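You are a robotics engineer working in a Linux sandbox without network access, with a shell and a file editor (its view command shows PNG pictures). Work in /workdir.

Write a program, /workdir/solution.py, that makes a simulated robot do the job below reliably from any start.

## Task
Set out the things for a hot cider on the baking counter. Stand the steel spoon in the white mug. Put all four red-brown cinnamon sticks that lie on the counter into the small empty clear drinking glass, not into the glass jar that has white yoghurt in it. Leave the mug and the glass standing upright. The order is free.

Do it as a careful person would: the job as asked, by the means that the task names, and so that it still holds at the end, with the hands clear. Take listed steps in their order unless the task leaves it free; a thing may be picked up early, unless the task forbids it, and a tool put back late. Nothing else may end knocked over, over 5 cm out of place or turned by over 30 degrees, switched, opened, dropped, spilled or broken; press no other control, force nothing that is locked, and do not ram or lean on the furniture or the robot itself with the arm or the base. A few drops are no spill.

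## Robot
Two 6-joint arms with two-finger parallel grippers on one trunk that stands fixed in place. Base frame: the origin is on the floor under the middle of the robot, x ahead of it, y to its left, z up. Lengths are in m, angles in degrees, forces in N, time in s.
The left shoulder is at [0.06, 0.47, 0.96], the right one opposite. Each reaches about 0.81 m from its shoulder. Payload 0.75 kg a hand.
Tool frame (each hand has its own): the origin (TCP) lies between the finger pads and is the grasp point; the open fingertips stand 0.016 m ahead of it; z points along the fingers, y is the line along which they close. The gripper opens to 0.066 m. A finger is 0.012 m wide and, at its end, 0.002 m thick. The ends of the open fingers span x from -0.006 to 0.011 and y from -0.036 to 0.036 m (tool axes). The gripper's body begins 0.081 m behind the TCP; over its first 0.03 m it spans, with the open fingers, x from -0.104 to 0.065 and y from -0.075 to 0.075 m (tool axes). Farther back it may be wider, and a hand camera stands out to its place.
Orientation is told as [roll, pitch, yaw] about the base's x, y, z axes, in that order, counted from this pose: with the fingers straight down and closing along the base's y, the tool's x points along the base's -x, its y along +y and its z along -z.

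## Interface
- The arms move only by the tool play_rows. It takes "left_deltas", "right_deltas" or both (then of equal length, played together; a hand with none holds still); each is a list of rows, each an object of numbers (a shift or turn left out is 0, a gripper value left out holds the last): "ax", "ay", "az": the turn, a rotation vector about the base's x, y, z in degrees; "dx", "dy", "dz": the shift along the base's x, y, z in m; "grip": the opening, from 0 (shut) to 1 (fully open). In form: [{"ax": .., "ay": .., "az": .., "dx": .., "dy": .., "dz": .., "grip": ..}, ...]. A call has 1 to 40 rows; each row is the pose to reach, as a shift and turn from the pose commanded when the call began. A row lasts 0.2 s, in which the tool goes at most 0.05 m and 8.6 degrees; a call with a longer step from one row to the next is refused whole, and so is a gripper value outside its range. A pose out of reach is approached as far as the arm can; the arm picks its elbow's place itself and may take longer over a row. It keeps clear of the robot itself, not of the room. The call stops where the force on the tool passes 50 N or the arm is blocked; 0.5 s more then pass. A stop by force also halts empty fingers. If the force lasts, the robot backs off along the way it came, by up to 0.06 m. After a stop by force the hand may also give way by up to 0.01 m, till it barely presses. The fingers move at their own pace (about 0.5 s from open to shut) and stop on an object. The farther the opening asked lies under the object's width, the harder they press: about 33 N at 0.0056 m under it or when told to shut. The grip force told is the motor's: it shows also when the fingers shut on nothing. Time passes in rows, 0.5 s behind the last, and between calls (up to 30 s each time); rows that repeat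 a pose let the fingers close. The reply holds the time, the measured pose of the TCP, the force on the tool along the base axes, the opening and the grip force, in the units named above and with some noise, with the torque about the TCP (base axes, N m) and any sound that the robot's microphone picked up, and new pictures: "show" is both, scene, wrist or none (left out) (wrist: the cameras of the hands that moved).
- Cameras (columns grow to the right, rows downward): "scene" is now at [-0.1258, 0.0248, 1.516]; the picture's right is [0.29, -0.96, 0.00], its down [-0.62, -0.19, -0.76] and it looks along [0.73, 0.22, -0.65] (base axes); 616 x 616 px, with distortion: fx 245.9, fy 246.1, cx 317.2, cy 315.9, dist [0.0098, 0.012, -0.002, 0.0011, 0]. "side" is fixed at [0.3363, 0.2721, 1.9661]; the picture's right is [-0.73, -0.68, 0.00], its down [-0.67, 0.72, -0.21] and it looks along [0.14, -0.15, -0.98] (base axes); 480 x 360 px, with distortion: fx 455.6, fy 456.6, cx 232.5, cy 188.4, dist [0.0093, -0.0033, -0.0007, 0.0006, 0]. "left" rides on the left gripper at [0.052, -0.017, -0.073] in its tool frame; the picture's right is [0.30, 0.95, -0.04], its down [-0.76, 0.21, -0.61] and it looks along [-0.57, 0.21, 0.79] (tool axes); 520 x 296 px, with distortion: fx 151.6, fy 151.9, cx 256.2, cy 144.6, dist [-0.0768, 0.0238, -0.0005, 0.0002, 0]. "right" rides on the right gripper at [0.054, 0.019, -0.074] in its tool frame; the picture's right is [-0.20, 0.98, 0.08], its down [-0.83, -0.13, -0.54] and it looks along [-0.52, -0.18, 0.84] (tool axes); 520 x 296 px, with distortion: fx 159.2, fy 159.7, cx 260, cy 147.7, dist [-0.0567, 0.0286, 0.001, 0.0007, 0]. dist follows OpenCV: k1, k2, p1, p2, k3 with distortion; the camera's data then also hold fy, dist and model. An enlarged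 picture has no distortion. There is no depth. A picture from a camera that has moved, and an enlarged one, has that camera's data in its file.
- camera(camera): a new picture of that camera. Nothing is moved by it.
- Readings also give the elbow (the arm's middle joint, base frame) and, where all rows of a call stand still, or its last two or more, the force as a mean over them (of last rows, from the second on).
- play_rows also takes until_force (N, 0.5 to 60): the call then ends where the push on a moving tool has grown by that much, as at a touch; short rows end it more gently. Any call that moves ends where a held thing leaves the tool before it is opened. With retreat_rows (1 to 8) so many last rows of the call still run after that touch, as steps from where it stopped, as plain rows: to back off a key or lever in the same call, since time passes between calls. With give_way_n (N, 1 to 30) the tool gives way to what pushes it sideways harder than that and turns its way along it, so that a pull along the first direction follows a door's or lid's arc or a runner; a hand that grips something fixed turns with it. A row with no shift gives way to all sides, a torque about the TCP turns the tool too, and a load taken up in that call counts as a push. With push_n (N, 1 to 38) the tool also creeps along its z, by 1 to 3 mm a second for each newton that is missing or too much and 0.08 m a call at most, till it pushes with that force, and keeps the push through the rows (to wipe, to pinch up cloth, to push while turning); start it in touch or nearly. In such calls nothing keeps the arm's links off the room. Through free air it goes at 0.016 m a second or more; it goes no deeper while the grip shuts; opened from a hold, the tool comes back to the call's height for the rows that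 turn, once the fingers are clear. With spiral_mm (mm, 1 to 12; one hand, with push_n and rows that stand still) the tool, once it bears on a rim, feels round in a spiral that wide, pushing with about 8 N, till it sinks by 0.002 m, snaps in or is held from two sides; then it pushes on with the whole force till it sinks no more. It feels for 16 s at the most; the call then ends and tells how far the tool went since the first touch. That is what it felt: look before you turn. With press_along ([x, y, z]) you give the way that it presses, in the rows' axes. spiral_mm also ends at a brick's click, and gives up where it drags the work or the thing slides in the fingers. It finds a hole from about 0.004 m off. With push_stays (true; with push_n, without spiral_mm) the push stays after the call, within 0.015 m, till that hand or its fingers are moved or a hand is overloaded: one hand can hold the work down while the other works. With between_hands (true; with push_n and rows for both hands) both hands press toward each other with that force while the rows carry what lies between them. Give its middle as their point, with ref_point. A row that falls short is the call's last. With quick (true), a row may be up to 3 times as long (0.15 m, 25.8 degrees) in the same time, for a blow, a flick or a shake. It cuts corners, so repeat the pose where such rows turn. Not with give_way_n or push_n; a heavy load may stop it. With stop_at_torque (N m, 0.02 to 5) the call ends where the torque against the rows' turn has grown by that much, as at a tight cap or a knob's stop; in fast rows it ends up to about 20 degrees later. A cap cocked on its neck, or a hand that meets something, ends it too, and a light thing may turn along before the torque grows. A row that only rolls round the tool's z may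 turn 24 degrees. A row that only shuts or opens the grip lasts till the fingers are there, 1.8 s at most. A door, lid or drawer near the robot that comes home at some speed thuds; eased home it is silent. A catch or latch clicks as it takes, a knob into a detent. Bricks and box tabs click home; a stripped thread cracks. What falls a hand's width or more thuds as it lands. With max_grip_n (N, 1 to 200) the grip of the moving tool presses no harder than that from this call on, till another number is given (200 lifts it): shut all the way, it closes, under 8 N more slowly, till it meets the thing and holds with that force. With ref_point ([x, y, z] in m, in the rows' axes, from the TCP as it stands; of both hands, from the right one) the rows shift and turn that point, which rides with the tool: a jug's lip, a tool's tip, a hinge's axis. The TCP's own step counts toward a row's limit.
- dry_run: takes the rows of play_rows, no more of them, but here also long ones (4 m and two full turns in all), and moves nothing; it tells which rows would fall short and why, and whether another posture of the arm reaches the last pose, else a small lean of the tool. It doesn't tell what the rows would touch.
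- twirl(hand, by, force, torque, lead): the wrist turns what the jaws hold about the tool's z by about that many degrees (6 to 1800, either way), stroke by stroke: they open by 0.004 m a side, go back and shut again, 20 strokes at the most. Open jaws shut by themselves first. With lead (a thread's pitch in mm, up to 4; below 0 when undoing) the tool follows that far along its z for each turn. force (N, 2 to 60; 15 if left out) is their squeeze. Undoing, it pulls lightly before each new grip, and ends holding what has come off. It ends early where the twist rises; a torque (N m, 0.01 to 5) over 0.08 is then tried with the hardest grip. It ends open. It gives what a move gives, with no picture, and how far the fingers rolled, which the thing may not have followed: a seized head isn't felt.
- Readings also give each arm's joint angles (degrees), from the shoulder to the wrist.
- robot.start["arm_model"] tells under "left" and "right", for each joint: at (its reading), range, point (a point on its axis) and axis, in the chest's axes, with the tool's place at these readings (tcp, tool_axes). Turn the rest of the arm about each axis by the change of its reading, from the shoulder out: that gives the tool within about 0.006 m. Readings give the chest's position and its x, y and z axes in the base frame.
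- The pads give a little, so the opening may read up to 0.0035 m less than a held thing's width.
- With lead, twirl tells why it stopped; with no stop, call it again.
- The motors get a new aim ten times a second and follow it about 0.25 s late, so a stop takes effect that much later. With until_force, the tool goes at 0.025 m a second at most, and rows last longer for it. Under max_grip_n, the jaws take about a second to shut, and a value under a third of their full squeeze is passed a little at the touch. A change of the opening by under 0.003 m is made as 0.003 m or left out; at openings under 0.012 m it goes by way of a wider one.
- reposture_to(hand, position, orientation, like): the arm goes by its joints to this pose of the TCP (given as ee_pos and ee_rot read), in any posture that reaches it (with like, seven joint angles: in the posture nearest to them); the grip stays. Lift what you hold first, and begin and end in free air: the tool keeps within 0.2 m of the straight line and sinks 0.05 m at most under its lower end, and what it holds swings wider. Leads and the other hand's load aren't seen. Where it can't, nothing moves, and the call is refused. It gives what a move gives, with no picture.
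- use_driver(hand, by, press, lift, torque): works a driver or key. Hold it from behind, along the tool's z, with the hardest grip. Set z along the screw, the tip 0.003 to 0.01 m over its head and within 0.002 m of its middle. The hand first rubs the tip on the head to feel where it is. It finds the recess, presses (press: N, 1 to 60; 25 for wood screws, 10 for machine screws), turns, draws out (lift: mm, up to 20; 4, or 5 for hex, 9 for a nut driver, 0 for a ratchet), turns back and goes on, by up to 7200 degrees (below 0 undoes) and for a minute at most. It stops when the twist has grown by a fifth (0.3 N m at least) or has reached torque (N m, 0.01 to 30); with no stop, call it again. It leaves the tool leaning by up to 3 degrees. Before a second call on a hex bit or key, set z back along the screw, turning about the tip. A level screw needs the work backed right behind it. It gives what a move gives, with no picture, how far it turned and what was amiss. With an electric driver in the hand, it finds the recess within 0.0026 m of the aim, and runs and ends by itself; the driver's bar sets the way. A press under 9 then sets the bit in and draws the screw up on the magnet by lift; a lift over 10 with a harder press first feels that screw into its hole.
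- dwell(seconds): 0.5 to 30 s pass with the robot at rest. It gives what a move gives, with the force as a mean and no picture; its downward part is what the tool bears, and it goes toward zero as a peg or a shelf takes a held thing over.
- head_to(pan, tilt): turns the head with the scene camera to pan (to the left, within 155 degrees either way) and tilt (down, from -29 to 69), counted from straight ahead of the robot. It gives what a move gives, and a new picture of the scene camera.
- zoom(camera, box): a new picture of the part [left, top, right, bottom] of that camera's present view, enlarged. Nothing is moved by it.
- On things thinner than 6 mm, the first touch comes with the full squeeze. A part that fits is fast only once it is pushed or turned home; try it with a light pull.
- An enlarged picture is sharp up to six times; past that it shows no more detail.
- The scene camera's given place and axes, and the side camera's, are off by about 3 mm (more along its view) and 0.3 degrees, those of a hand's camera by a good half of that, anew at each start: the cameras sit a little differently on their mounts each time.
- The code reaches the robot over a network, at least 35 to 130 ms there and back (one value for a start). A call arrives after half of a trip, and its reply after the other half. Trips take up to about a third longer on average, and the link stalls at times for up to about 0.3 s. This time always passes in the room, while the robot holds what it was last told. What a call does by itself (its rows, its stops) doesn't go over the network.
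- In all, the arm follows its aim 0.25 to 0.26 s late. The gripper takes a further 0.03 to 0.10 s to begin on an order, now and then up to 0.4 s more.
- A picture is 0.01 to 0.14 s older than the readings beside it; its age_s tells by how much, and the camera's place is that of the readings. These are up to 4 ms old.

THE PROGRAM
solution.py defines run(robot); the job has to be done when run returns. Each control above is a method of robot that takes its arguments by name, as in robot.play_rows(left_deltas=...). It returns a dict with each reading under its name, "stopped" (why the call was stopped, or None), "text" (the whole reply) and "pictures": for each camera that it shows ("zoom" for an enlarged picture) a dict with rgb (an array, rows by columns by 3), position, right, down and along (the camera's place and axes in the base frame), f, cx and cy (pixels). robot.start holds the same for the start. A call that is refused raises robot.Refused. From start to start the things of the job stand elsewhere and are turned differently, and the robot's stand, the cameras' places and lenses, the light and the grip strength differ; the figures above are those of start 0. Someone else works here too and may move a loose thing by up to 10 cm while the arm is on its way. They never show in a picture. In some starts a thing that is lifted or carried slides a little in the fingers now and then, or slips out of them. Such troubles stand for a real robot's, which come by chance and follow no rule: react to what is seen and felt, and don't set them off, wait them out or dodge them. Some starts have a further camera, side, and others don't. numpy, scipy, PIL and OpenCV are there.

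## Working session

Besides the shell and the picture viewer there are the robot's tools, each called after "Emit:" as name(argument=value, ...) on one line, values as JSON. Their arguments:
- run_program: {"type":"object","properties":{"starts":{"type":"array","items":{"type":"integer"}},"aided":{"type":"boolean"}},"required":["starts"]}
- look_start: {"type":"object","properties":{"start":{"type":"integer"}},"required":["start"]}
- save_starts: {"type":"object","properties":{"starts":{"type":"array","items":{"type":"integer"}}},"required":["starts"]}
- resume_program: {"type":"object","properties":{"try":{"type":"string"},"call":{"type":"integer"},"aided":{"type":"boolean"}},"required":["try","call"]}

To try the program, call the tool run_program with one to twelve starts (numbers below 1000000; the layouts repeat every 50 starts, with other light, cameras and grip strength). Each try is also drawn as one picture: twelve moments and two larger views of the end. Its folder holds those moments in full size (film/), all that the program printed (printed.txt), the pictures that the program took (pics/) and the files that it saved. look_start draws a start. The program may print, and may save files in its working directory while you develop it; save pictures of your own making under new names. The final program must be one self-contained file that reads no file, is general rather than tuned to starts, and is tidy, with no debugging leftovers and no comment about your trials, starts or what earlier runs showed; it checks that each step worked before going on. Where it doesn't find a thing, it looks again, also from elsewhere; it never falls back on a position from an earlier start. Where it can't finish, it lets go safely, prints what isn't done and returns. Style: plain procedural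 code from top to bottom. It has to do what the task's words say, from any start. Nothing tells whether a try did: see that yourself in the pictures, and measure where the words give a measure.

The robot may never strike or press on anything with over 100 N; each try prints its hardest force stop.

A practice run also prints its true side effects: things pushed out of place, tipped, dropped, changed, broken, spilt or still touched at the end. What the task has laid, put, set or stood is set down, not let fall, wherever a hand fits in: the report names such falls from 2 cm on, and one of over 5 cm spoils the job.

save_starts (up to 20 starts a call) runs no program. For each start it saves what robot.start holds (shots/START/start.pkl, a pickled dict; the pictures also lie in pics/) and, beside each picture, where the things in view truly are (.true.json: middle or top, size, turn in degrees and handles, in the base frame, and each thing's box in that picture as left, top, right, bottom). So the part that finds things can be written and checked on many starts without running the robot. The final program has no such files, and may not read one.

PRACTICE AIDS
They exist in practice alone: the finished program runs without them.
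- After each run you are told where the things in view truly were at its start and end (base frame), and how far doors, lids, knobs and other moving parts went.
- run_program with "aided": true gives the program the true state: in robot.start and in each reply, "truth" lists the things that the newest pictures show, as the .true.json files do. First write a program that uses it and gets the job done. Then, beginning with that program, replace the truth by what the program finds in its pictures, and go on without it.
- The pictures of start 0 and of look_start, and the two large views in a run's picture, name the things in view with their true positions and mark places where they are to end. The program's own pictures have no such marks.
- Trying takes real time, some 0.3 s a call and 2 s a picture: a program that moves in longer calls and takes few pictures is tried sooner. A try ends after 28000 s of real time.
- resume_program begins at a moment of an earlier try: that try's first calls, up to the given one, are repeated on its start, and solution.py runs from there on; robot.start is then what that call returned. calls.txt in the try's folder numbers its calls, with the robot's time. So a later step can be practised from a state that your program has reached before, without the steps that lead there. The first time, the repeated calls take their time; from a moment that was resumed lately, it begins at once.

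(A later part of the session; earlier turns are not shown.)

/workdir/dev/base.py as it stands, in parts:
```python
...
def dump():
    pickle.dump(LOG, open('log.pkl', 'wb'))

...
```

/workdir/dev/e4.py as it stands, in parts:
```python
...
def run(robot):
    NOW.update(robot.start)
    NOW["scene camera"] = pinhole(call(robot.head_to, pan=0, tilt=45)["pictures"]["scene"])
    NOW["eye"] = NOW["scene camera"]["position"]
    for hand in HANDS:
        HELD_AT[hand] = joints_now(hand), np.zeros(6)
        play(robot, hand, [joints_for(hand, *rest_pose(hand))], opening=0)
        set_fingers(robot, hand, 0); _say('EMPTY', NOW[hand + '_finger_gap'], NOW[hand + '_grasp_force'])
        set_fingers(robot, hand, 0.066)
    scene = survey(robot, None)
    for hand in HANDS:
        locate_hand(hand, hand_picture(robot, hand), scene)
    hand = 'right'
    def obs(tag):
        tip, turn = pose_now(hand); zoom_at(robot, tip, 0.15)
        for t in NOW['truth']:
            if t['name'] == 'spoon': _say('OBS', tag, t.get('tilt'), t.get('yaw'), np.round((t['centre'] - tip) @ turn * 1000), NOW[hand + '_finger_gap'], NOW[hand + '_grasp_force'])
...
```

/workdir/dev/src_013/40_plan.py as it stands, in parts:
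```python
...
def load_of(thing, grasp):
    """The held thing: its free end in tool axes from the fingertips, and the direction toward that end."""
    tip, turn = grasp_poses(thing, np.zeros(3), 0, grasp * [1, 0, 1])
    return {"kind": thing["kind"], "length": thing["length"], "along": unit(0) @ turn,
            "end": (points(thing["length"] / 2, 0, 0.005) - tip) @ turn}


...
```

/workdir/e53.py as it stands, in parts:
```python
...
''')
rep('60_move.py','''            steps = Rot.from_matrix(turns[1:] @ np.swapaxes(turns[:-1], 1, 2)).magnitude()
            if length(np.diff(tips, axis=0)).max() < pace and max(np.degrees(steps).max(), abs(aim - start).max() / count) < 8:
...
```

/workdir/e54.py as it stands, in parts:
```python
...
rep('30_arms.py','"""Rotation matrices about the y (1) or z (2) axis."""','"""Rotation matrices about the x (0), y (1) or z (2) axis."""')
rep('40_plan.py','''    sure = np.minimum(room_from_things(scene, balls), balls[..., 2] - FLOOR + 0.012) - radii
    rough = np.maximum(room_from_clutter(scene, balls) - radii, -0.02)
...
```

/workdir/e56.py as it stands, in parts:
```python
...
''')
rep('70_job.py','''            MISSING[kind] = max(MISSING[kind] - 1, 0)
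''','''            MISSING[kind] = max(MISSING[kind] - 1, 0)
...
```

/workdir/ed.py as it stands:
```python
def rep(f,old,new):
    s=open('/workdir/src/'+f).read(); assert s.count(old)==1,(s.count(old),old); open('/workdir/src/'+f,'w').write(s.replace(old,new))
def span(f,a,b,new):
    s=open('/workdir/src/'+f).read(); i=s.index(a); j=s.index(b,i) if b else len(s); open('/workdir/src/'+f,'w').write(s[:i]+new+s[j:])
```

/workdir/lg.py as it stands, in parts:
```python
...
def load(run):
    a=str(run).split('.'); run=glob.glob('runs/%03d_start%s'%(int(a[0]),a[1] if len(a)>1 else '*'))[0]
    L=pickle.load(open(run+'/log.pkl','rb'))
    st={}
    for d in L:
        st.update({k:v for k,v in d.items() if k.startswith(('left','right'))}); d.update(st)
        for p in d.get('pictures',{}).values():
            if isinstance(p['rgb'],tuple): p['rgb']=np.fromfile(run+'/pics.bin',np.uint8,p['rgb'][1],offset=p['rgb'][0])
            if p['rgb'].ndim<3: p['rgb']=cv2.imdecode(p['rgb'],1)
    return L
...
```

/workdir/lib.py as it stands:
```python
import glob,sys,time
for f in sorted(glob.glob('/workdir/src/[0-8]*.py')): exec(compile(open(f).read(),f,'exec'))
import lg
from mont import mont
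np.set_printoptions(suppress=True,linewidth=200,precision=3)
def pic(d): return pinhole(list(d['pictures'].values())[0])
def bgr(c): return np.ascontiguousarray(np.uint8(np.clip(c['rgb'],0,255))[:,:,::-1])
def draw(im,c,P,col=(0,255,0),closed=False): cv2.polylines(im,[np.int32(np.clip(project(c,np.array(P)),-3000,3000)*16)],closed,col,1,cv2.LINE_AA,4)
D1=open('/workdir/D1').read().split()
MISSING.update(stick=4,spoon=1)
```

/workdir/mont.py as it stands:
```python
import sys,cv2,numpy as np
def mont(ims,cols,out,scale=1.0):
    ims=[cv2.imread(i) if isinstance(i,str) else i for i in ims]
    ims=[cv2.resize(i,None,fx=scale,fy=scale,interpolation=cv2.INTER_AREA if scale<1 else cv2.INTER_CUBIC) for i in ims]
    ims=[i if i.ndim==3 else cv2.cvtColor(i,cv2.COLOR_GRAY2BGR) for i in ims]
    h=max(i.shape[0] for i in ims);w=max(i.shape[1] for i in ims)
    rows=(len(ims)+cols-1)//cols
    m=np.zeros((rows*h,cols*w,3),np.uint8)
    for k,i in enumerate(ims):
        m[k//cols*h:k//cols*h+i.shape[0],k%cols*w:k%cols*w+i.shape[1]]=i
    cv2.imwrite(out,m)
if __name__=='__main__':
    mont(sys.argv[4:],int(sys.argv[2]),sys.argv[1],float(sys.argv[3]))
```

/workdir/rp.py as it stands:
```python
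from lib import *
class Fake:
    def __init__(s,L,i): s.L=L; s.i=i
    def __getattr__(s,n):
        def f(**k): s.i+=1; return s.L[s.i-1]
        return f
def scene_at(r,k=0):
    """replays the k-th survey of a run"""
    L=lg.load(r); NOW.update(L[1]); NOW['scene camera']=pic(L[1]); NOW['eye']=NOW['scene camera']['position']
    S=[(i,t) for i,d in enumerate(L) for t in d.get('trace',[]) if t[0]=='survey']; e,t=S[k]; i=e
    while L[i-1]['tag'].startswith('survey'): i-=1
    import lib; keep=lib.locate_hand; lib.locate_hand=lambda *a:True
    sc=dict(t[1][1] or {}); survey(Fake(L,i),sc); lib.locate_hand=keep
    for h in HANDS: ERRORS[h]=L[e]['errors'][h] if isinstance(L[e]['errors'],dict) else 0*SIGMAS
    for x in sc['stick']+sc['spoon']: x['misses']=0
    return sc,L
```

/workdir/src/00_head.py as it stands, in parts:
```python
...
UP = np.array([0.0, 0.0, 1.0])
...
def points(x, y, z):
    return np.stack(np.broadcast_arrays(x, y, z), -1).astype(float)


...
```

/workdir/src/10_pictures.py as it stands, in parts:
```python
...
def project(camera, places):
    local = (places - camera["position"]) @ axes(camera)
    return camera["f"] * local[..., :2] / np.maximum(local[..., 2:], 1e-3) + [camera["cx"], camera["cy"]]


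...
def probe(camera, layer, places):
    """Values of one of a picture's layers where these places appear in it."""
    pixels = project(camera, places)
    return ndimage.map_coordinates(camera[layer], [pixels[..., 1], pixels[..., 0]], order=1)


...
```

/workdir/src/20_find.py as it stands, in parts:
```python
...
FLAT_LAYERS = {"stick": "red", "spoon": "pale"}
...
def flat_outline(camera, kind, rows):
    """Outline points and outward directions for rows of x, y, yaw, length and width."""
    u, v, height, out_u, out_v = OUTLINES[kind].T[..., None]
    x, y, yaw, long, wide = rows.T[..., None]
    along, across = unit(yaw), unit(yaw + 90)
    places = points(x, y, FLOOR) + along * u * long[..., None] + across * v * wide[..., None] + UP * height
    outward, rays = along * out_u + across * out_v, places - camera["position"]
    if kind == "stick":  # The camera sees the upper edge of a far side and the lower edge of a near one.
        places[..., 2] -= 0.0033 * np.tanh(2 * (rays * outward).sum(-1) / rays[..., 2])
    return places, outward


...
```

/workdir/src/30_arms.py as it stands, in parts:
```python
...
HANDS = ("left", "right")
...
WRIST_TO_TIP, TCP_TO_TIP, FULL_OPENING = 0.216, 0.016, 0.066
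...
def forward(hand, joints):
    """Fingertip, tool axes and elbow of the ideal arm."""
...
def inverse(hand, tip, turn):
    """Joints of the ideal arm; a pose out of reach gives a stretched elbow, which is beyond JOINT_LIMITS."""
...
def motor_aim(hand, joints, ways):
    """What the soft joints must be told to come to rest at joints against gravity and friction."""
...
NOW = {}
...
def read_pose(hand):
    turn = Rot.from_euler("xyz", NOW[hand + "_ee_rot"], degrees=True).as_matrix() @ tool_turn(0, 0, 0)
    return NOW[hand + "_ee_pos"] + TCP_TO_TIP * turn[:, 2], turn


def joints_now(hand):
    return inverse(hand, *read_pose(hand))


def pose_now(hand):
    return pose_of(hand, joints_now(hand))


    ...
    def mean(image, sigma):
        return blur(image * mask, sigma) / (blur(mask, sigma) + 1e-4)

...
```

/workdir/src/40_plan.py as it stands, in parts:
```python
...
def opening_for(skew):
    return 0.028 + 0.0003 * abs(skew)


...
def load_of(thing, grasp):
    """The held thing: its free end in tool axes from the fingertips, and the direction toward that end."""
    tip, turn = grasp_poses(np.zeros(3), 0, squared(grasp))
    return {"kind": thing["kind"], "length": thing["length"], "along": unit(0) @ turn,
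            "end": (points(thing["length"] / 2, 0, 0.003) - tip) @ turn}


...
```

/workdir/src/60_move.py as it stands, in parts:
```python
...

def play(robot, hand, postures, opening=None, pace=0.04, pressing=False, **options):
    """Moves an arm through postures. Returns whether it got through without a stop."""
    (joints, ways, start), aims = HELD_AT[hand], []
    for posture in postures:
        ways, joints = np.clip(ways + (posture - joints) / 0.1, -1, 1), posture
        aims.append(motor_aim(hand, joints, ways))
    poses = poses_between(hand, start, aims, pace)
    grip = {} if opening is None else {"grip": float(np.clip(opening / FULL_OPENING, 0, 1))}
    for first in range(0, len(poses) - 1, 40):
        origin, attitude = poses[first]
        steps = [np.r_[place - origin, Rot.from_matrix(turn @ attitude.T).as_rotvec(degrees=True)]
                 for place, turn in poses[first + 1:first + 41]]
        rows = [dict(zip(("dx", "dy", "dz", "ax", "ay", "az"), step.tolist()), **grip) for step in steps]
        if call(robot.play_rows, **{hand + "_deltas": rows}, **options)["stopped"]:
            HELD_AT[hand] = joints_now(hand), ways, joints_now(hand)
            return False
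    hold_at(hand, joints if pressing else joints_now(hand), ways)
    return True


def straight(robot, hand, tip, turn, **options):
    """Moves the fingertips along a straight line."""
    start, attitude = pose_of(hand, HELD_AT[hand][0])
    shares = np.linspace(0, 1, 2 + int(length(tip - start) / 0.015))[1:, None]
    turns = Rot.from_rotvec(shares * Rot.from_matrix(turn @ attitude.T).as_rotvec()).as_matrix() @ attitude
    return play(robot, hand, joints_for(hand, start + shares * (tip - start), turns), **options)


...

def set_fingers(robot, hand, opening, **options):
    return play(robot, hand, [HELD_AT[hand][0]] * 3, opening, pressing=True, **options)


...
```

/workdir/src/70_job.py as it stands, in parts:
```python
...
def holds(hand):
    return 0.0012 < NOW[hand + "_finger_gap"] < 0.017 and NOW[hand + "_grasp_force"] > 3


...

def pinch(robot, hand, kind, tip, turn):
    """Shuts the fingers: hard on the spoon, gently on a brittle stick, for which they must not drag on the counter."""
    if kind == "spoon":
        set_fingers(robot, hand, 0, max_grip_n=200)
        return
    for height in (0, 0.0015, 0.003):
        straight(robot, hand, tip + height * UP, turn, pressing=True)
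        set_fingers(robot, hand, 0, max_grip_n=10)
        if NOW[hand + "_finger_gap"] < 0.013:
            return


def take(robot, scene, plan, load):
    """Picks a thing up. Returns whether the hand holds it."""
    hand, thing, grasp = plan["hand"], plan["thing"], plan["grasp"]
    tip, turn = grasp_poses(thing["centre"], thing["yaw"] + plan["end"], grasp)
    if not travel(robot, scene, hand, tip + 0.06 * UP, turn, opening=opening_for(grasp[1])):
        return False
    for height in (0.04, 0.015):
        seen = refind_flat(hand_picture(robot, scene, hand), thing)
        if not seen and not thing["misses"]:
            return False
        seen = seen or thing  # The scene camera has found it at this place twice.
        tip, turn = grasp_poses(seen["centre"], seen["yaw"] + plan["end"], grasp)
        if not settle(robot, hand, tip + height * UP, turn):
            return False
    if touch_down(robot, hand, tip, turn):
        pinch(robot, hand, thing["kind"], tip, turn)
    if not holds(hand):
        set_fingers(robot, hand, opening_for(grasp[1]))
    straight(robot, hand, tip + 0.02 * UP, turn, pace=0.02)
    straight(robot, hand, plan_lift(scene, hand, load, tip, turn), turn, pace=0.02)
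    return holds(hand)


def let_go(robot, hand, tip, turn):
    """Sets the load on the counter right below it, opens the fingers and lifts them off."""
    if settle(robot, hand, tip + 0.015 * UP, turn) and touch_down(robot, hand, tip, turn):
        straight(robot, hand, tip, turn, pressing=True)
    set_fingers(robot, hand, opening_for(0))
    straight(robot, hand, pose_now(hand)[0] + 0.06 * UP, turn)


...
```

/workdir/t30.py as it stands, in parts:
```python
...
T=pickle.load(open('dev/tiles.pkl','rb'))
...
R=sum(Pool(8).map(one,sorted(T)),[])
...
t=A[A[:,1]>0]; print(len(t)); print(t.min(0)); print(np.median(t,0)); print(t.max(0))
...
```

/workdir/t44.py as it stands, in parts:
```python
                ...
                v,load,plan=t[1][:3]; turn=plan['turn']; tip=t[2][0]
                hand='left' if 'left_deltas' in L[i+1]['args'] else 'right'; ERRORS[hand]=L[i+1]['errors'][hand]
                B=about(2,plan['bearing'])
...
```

View /workdir/v/a.png

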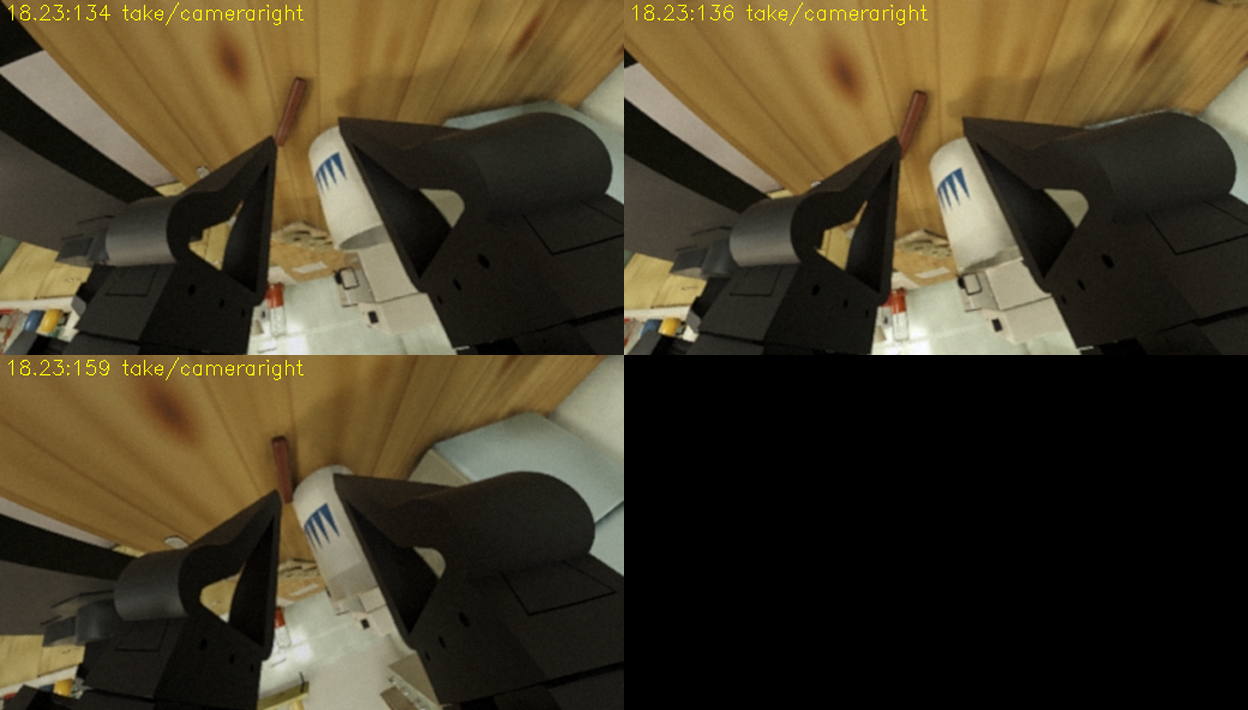

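```bash
cd /workdir && cat > t49.py <<'EOF'
from lib import *; import pickle
for a in sys.argv[1:]:
  for run in sorted(glob.glob('runs/'+a+'/log.pkl')):
    L=pickle.load(open(run,'rb')); NOW['eye']=np.array(L[1]['pictures']['scene']['position']); o=''; on=False
    for i,d in enumerate(L):
        NOW.update(d)
        if not d['tag'].startswith('take'): on=False; continue
        h='left' if 'left_deltas' in d['args'] else 'right'; z=read_pose(h)[0][2]
        if d['tag'].startswith('take/touch_down'):
            z0=z; on=True
            if not L[i+1]['tag'].startswith('take/touch_down'): o+=' | %s e%d'%(h[0],joints_now(h)[2])
        elif on and 'max_grip_n' in d['args']: o+=' %s%+.1f/%.0f'%('S' if d['args']['max_grip_n']>100 else '',(z-z0)*1000,d[h+'_finger_gap']*1000)
    print(run[5:-8].replace('_start','.'),o)
EOF
python3 t49.py '016*' '017*' '018*'
```

```text
016.14  | l e92 +3.6/9 | l e71 +5.3/9 | l e57 +9.8/0 | l e57 +3.1/9 | l e90 +5.4/9 | l e56 +5.6/9 | r e50 S+0.0/10
016.58  | l e128 +4.2/10 | l e86 +4.0/10 | l e112 +3.0/11 | l e144 +1.4/10 | l e66 +5.1/11 | l e130 +0.3/10 | r e99 S-0.2/10
016.59  | l e81 +1.9/10 | l e101 -0.0/9 | l e92 -0.2/9 | l e141 +2.3/9 | r e111 S+0.0/10
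016.61  | l e98 +4.1/9 | l e103 +3.2/10 | l e65 +1.5/10 | r e68 +1.7/10 | l e64 +8.2/0 | l e73 +5.8/9 | r e106 S+0.4/10
016.64  | l e88 +2.8/9 | l e71 +8.8/9 | l e55 +4.8/9 | l e57 +4.9/9 | r e53 S-0.0/11
017.21  | l e118 +1.1/10 | l e135 +3.1/10 | l e141 +2.6/10 | l e108 +2.0/10 | r e62 S-0.4/10 | r e60 S-0.0/0 | r e68 S-0.2/10
017.22  | l e78 +2.2/10 | l e57 +5.2/9 | l e58 +6.2/10 | r e88 +1.0/10 | l e70 +0.4/10 | r e100 S+0.2/10
017.23  | r e117 +0.6/10 | r e59 +4.3/10 | r e99 +0.7/10 | r e56 +2.1/10 | r e109 +0.4/10 | r e93 S+0.0/10
017.24  | l e126 +0.7/9 | l e113 +2.7/9 | l e107 +1.3/9 | l e82 +1.5/9 | l e57 S+0.1/10
017.25  | l e121 +2.4/9 | r e90 +2.2/10 | r e60 +3.4/9 | r e103 +0.6/9 | r e112 S+0.1/10
017.27  | l e128 +1.6/10 | l e103 +2.7/10 | l e86 +3.4/10 | l e107 +1.9/10 | l e58 S+0.2/7 | l e117 S+0.1/10
017.28  | l e64 +1.5/10 | l e61 +4.2/10 | l e71 +4.1/10 | l e52 +4.7/10 | l e42 +4.4/0 | l e55 +4.9/9 | r e121 S-0.1/10
017.29  | r e91 +2.4/11 | l e78 +1.1/11 | l e77 +4.0/11 | l e69 +2.2/11 | r e98 S+0.1/8 | r e102 S+0.0/11
018.20  | l e106 +3.9/10 | l e63 +1.5/9 | l e72 +4.6/9 | l e113 +2.9/9 | l e88 +3.3/9 | r e72 S-0.0/10
018.23  | r e117 +2.2/10 | r e59 +3.0/10 | r e90 +2.4/10 | r e49 +4.6/0 | r e49 +5.4/0 | r e50 +4.8/0 | r e56 +6.5/0 | r e46 +4.5/1 | r e48 +7.9/0 | r e50 +5.1/0 | r e49 +5.7/0 | r e45 +7.7/0 | r e49 +2.9/0 | r e52 +7.5/0 | r e93 S-0.2/10
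018.26  | l e123 +1.1/9 | l e62 +0.3/8 | l e88 +2.7/8 | l e57 +4.4/9 | l e80 +3.9/8 | l e112 +2.6/9 | l e124 +1.0/9 | r e71 S-0.1/10
018.28  | l e63 +3.1/10 | l e71 +4.2/10 | l e73 +3.4/9 | l e70 +5.6/8 | l e73 +2.5/10 | r e121 S+0.1/10
018.73  | r e118 +1.5/9 | r e57 +2.3/9 | r e90 +1.1/8 | r e51 +3.5/8 | r e84 +2.8/8 | r e93 S-0.1/10
018.78  | l e63 +6.4/10 | l e89 +1.8/11 | l e63 +5.6/10 | l e75 +1.9/11 | r e120 S+0.2/10
```

```bash
cd /workdir && cat > e57.py <<'EOF'
from ed import *
rep('60_move.py','pressing=False, **options):','pressing=False, slack=False, **options):')
rep('60_move.py','''        ways, joints = np.clip(ways + (posture - joints) / 0.1, -1, 1), posture
''','''        ways = np.zeros(6) if slack else np.clip(ways + (posture - joints) / 0.1, -1, 1)
        joints = posture
''')
rep('60_move.py','''def set_fingers(''','''def ease(robot, hand):
    """Stops pressing, while the joints' friction keeps the hand where it is."""
    return play(robot, hand, [joints_now(hand)], slack=True)


def set_fingers(''')
span('70_job.py','def pinch(','def take(','''def pinch(robot, hand, kind):
    """Shuts the fingers: hard on the spoon, gently on a brittle stick, for which they must not drag on the counter."""
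    if kind == "spoon":
        set_fingers(robot, hand, 0, max_grip_n=200)
        return
    set_fingers(robot, hand, 0.018, max_grip_n=10)
    ease(robot, hand)
    for _ in range(3):
        set_fingers(robot, hand, 0)
        if NOW[hand + "_finger_gap"] < 0.013:
            return
        tip, turn = pose_now(hand)
        straight(robot, hand, tip + 0.0005 * UP, turn, pressing=True)


''')
rep('70_job.py','pinch(robot, hand, thing["kind"], tip, turn)','pinch(robot, hand, thing["kind"])')
rep('70_job.py','''        straight(robot, hand, tip, turn, pressing=True)
    set_fingers(robot, hand, opening_for(0))''','''        ease(robot, hand)
    set_fingers(robot, hand, opening_for(0))''')
rep('40_plan.py','(points(thing["length"] / 2, 0, 0.003) - tip)','(points(thing["length"] / 2, 0, 0.005) - tip)')
rep('70_job.py','        set_fingers(robot, hand, 0)\n','        set_fingers(robot, hand, 0, max_grip_n=10)\n')
EOF
python3 e57.py; ./mk.sh; cat > t50.py <<'EOF'
from rp import *
import lib
lib.believable=lambda t:sorted(t,key=lambda x:-x['score'])
ims=[]
for r,k,kind,n in (('18.20',0,'spoon',0),('18.26',0,'spoon',0),('18.23',0,'stick',3)):
    sc,L=scene_at(r,k); v=sc['view']; im=bgr(v); t=sc[kind][n]; print({k:np.round(x,3) for k,x in t.items() if k!='kind'})
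    pl,out=flat_outline(v,kind,np.array([[*t['centre'][:2],t['yaw'],t['length'],t['width']]]))
    print(np.tanh((probe(v,FLAT_LAYERS[kind],pl-0.0018*out)-probe(v,FLAT_LAYERS[kind],pl+0.0018*out))/0.25).round(1),probe(v,'bare',pl+0.009*out).mean())
    c=np.int32(project(v,t['centre'])); s=np.s_[c[1]-70:c[1]+70,c[0]-120:c[0]+120]
    b=cv2.cvtColor(np.uint8(np.clip(v[FLAT_LAYERS[kind]]*200+80,0,255)),cv2.COLOR_GRAY2BGR); b[v['bare']<0.5,2]=0
    for q in np.int32(project(v,pl[0])): b[q[1],q[0]]=(0,0,255)
    ims+=[im[s],b[s]]
mont(ims,2,'v/a.png',2.2)
EOF
python3 t50.py; python3 show.py v/b.png 3 0.8 'put.*zoom.*#(16|17|20|21).#' 18.20;  python3 rd.py 18.20 200 215 | cut -c1-150; python3 t44.py 18.20; grep -o "^[0-9]* survey {glass={[^}]*}" runs/018_start20/trace.txt
```

```text
1421 solution.py
{'centre': array([ 0.451, -0.203,  0.9  ]), 'yaw': np.float64(277.832), 'length': np.float64(0.183), 'width': np.float64(0.037), 'score': np.float64(0.553), 'misses': np.int64(0)}
[[ 0.8  0.2  0.6  0.3  0.6  0.1  0.7  0.1  0.7  0.1  0.7  0.   0.7 -0.   0.7 -0.   0.6 -0.   0.5  0.1  0.6  0.4  0.6  0.3  0.2  0.8  0.8  0.8  0.8  0.9  1.   0.9  0.6  0.8  0.9  0.9  0.9  0.9  0.8
   0.8]] 1.0
{'centre': array([ 0.372, -0.138,  0.9  ]), 'yaw': np.float64(284.036), 'length': np.float64(0.174), 'width': np.float64(0.035), 'score': np.float64(0.869), 'misses': np.int64(0)}
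[[1.  0.8 1.  0.8 1.  0.8 1.  0.6 0.9 0.6 0.9 0.6 0.9 0.6 0.9 0.7 0.8 0.8 0.8 0.7 0.8 0.7 0.9 0.9 0.9 0.9 0.9 0.9 0.9 1.  1.  1.  0.9 1.  1.  1.  1.  0.9 1.  0.9]] 1.0
{'centre': array([ 0.433, -0.14 ,  0.9  ]), 'yaw': np.float64(40.099), 'length': np.float64(0.068), 'width': np.float64(0.01), 'score': np.float64(0.552), 'misses': np.int64(0)}
[[0.5 0.6 0.5 0.6 0.5 0.6 0.5 0.4 0.5 0.4 0.5 0.5 0.5 0.5 0.7 0.5 0.7 0.5 0.6 0.7 0.6 0.7 0.7 0.6]] 1.0
200 put/look_into_glass/zoomleft c[ 548 32 1043] t98
201 put/settle n7 tip [ 617 -13 1054] lag [0. 0. 0.] gap 9.4 gf 17 F [-20 20 -7]
202 put/straight n4 tip [ 620 -11 1033] lag [0. 0. 0.] gap 9.4 gf 17 F [ 22 -25 3]
203 put/settle n6 tip [ 608 -32 1032] lag [0. 0. 0.] gap 9.4 gf 17 F [-16 20 -1]
204 put/settle n2 tip [ 608 -31 1027] lag [0. 0. 0.] gap 9.6 gf 18 F [ 5 -6 6]
205 put/settle n3 tip [ 606 -27 1014] lag [0. 0. 0.] gap 9.4 gf 17 F [-2 2 -4]
206 put/settle n4 tip [ 610 -29 1031] lag [0. 0. 0.] gap 9.4 gf 17 F [ 10 -13 -2]
207 put/straight n9 tip [609 -29 996] lag [ 1. -0. -1.] gap 9.4 gf 17 F [ 1 -2 4]
208 put/release n3 tip [608 -30 995] lag [-0. -1. -3.] gap 15.3 gf 0 F [-4 3 3]
209 put/release n3 tip [ 608 -31 1017] lag [0. 0. 0.] gap 15.3 gf 0 F [-12 13 -5]
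210 put/release n5 tip [ 647 -26 1015] lag [0. 0. 0.] gap 66.0 gf 0 F [-12 11 0]
211 put/release n3 tip [ 647 -26 1017] lag [ 0. -0. 2.] gap 66.0 gf 0 F [-10 11 -1]
212 put/release/cameraleft c[648 -10 943] t90 g[639 -23 942] t0 c[640 -23 939] t52 c[631 -38 943] t90 c[657 -20 943] t90
213 put/release/zoomleft c[648 -10 943] t90 g[639 -23 942] t0 c[640 -23 939] t52 c[631 -38 943] t90 c[657 -20 943] t90
214 go_to_rest/travel n40 tip [ 253 464 1240] lag [-394. 489. 224.] gap 66.0 gf 0 F [ 4 -2 0]
215 go_to_rest/travel n4 tip [ 261 471 1215] lag [0. 0. 0.] gap 66.0 gf 0 F [-1 1 6]
18.20 25 37 b-28 end [ 1  9 41] lean 8 room f9.6 s9.3 off [-0.2  3.4 -1.2] glass [0. 0. 0.]
18.20 79 93 b-24 end [ 2 -9 41] lean 5 room f8.7 s9.0 off [-1.   0.9 -7.8] glass [0. 0. 0.]
18.20 123 135 b-28 end [14  3 35] lean 8 room f5.8 s5.4 off [-0.3  2.2 -6.7] glass [0. 0. 0.]
18.20 164 169 b-28 end [ -9 -16  44] lean 8 room f12.6 s-0.6 off [ 8.9 17.3 69.7] glass [0. 0. 0.]
18.20 200 208 b-28 end [ -1 -18  44] lean 8 room f11.2 s0.8 off [ 0.6  0.3 -1.5] glass [13. -7.  0.]
10 survey {glass={kind=glass centre=(0.6283,-0.0179,0.9) size=(0.0313,0.0837) score=0.6924}
52 survey {glass={kind=glass centre=(0.6282,-0.0182,0.9) size=(0.0313,0.0837) score=0.5491}
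63 survey {glass={kind=glass centre=(0.6282,-0.0182,0.9) size=(0.0313,0.0837) score=0.552}
108 survey {glass={kind=glass centre=(0.6281,-0.0181,0.9) size=(0.0313,0.0837) score=0.5655}
150 survey {glass={kind=glass centre=(0.6281,-0.018,0.9) size=(0.0313,0.0837) score=0.5705}
185 survey {glass={kind=glass centre=(0.6281,-0.0179,0.9) size=(0.0313,0.0837) score=0.5706}
241 survey {glass={kind=glass centre=(0.6362,-0.0295,0.9) size=(0.0313,0.0837) score=0.522}
248 survey {glass={kind=glass centre=(0.6362,-0.0295,0.9) size=(0.0313,0.0837) score=0.5217}
305 survey {glass={kind=glass centre=(0.6362,-0.0295,0.9) size=(0.0313,0.0837) score=0.5237}
```

View /workdir/v/a.png

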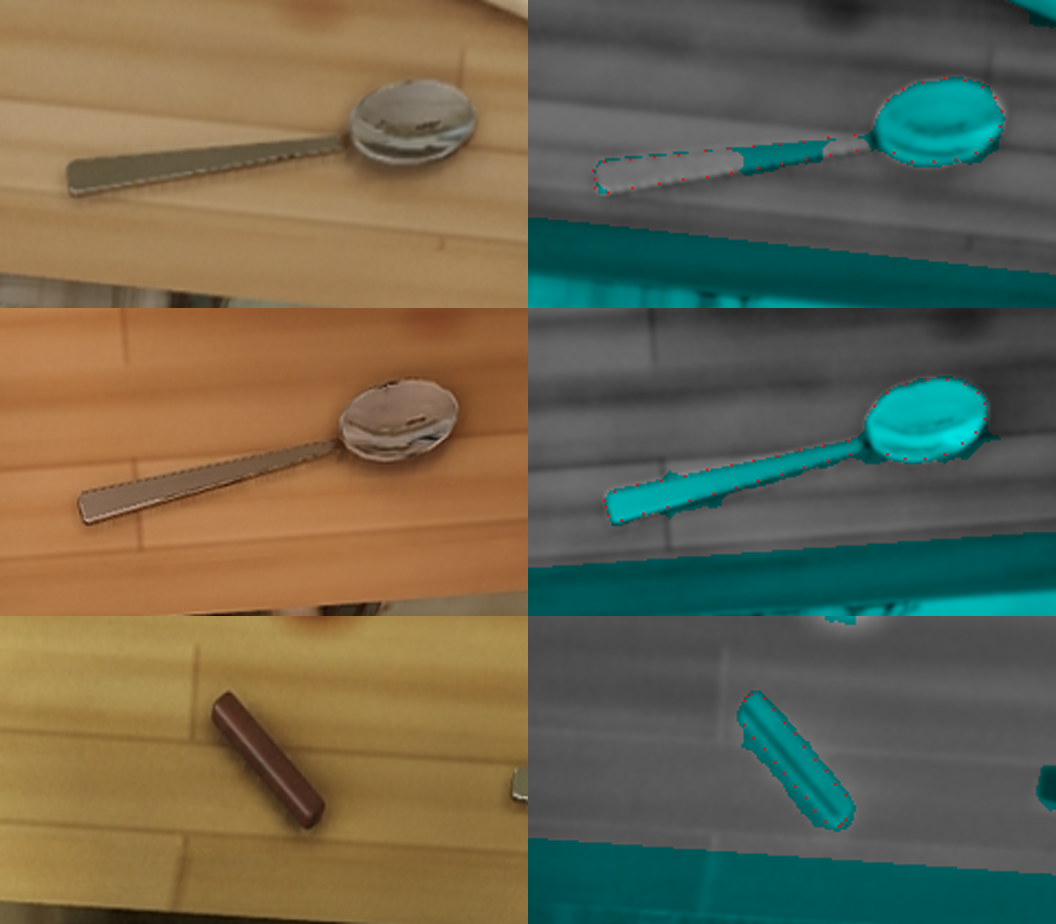

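View /workdir/v/b.png

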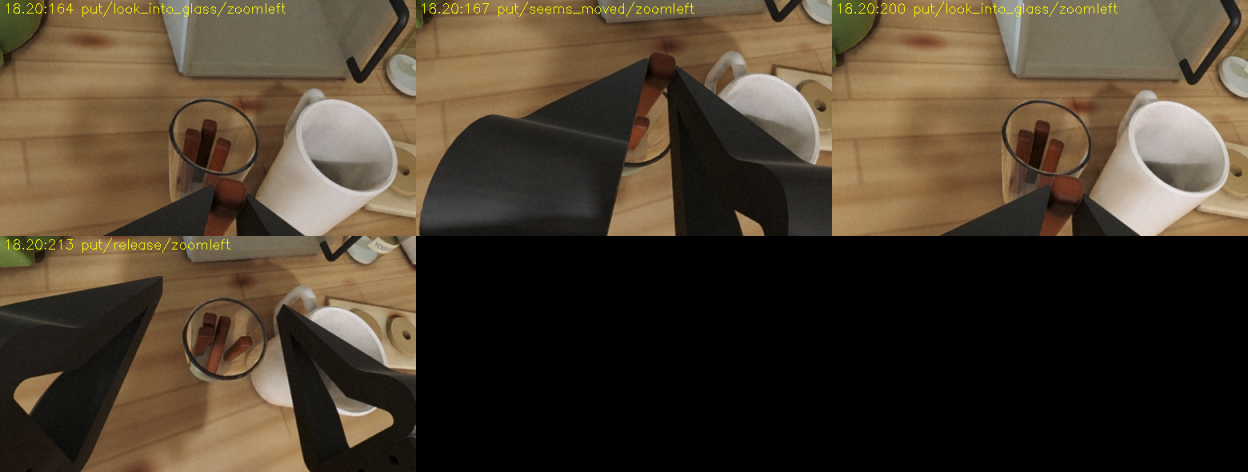

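```bash
cd /workdir && cat > t51.py <<'EOF'
from lib import *; import pickle
D=[]
for a in sys.argv[1:]:
  for run in sorted(glob.glob('runs/'+a+'/log.pkl')):
    L=pickle.load(open(run,'rb')); R={h:[] for h in HANDS}; prev={h:'' for h in HANDS}
    for i,d in enumerate(L[:-1]):
        NOW.update(d)
        for h in HANDS:
            if h+'_deltas' in d['args']:
                p=prev[h]; prev[h]=d['tag']; rows=d['args'][h+'_deltas']
                if d.get('stopped') or len(rows)>=40 or len(L[i-1]['args'].get(h+'_deltas',[]))==40 or 'settle' not in d['tag']: continue
                j0,w0,a0=d['held'][h]; j1,w1,a1=L[i+1]['held'][h]
                tip,turn,_=forward(h,a0); r=rows[-1]; T=Rot.from_rotvec([r['ax'],r['ay'],r['az']],degrees=True).as_matrix()@turn
                aim=inverse(h,tip-TCP_TO_TIP*turn[:,2]+[r['dx'],r['dy'],r['dz']]+TCP_TO_TIP*T[:,2],T)
                F=motor_aim(h,j1,np.ones(6))-motor_aim(h,j1,np.zeros(6))
                R[h].append([a1-aim,(w1-w0)*F,j1-j0,F,w1,np.full(6,len(rows))])
    for h in HANDS:
        if len(R[h])>12:
            A=np.array(R[h]); res,x=A[:,0],A[:,1]; k=(res*x).sum(0)/((x*x).sum(0)+1e-6); D.append(A)
            print(run[5:-8].replace('_start','.'),h[0],len(A),'k',k.round(2),'rms',np.sqrt((res**2).mean(0))[:3].round(2),'->',np.sqrt(((res-k*x)**2).mean(0))[:3].round(2))
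pickle.dump(D,open('dev/fr.pkl','wb'))
EOF
python3 t51.py '016*' '017*' '018*'
```

```text
016.14 l 25 k [-0.26 -0.08 -0.34 -0.1  -1.24 -0.38] rms [0.08 0.61 1.44] -> [0.07 0.6  1.42]
016.58 l 29 k [-0.24  0.05 -0.14  0.19 -0.2  -0.67] rms [0.12 0.28 0.32] -> [0.11 0.27 0.31]
016.59 l 23 k [ 0.03 -0.02  0.17 -0.95 -0.17 -1.93] rms [0.13 0.32 0.59] -> [0.13 0.32 0.58]
016.61 l 20 k [-0.18  0.03 -0.29 -0.44 -0.69  1.28] rms [0.1  0.24 0.48] -> [0.1  0.24 0.46]
016.64 l 17 k [-0.25 -0.09 -0.56 -0.19 -1.86 -0.54] rms [0.07 0.23 0.57] -> [0.06 0.16 0.46]
017.21 l 18 k [ 0.14 -0.01 -0.21  0.01 -1.16 -0.41] rms [0.13 0.22 0.36] -> [0.13 0.22 0.34]
017.21 r 13 k [-0.24 -0.06  0.05  0.15  1.33  0.82] rms [0.12 0.24 0.57] -> [0.11 0.23 0.57]
017.22 l 17 k [ 0.23 -0.02 -0.19  0.04  0.12 -0.96] rms [0.11 0.21 0.51] -> [0.11 0.21 0.49]
017.23 r 37 k [-0.15 -0.02 -0.06  0.84  0.05  0.6 ] rms [0.11 0.27 0.56] -> [0.11 0.27 0.56]
017.24 l 23 k [ 0.15 -0.01 -0.23  0.49 -0.2   1.19] rms [0.1  0.16 0.32] -> [0.09 0.16 0.31]
017.25 r 19 k [-0.19 -0.08 -0.49 -0.61 -0.08 -0.83] rms [0.09 0.16 0.32] -> [0.08 0.12 0.21]
017.27 l 30 k [-0.39  0.1   0.15  0.48  0.16  0.35] rms [0.12 0.3  0.33] -> [0.1  0.25 0.32]
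017.28 l 34 k [-0.09  0.06  0.07 -0.06  0.04  0.39] rms [0.12 0.37 0.58] -> [0.12 0.36 0.58]
017.29 l 16 k [ 0.17 -0.21 -0.35 -0.04 -0.82 -0.45] rms [0.12 0.32 0.53] -> [0.11 0.2  0.48]
017.29 r 14 k [ 0.25 -0.02 -0.29  0.31 -0.64 -0.17] rms [0.13 0.11 0.25] -> [0.13 0.11 0.18]
018.20 l 34 k [ 0.09 -0.04 -0.2   0.11 -0.93 -0.29] rms [0.11 0.36 0.69] -> [0.11 0.36 0.68]
018.23 r 55 k [ 0.27  0.01 -0.61  0.91 -0.52  0.84] rms [0.12 0.4  0.73] -> [0.11 0.4  0.66]
018.26 l 28 k [ 0.18 -0.01 -0.43  0.98  0.08  0.16] rms [0.11 0.16 0.4 ] -> [0.11 0.16 0.34]
018.28 l 30 k [-0.28  0.05 -0.08 -0.47 -0.2   0.51] rms [0.11 0.24 0.53] -> [0.1  0.23 0.53]
018.73 r 33 k [0.14 0.02 0.27 0.63 0.62 0.18] rms [0.1  0.31 0.75] -> [0.1  0.3  0.73]
018.78 l 20 k [-0.27  0.01 -0.27 -0.65 -0.12  0.  ] rms [0.09 0.2  0.42] -> [0.08 0.2  0.4 ]
```

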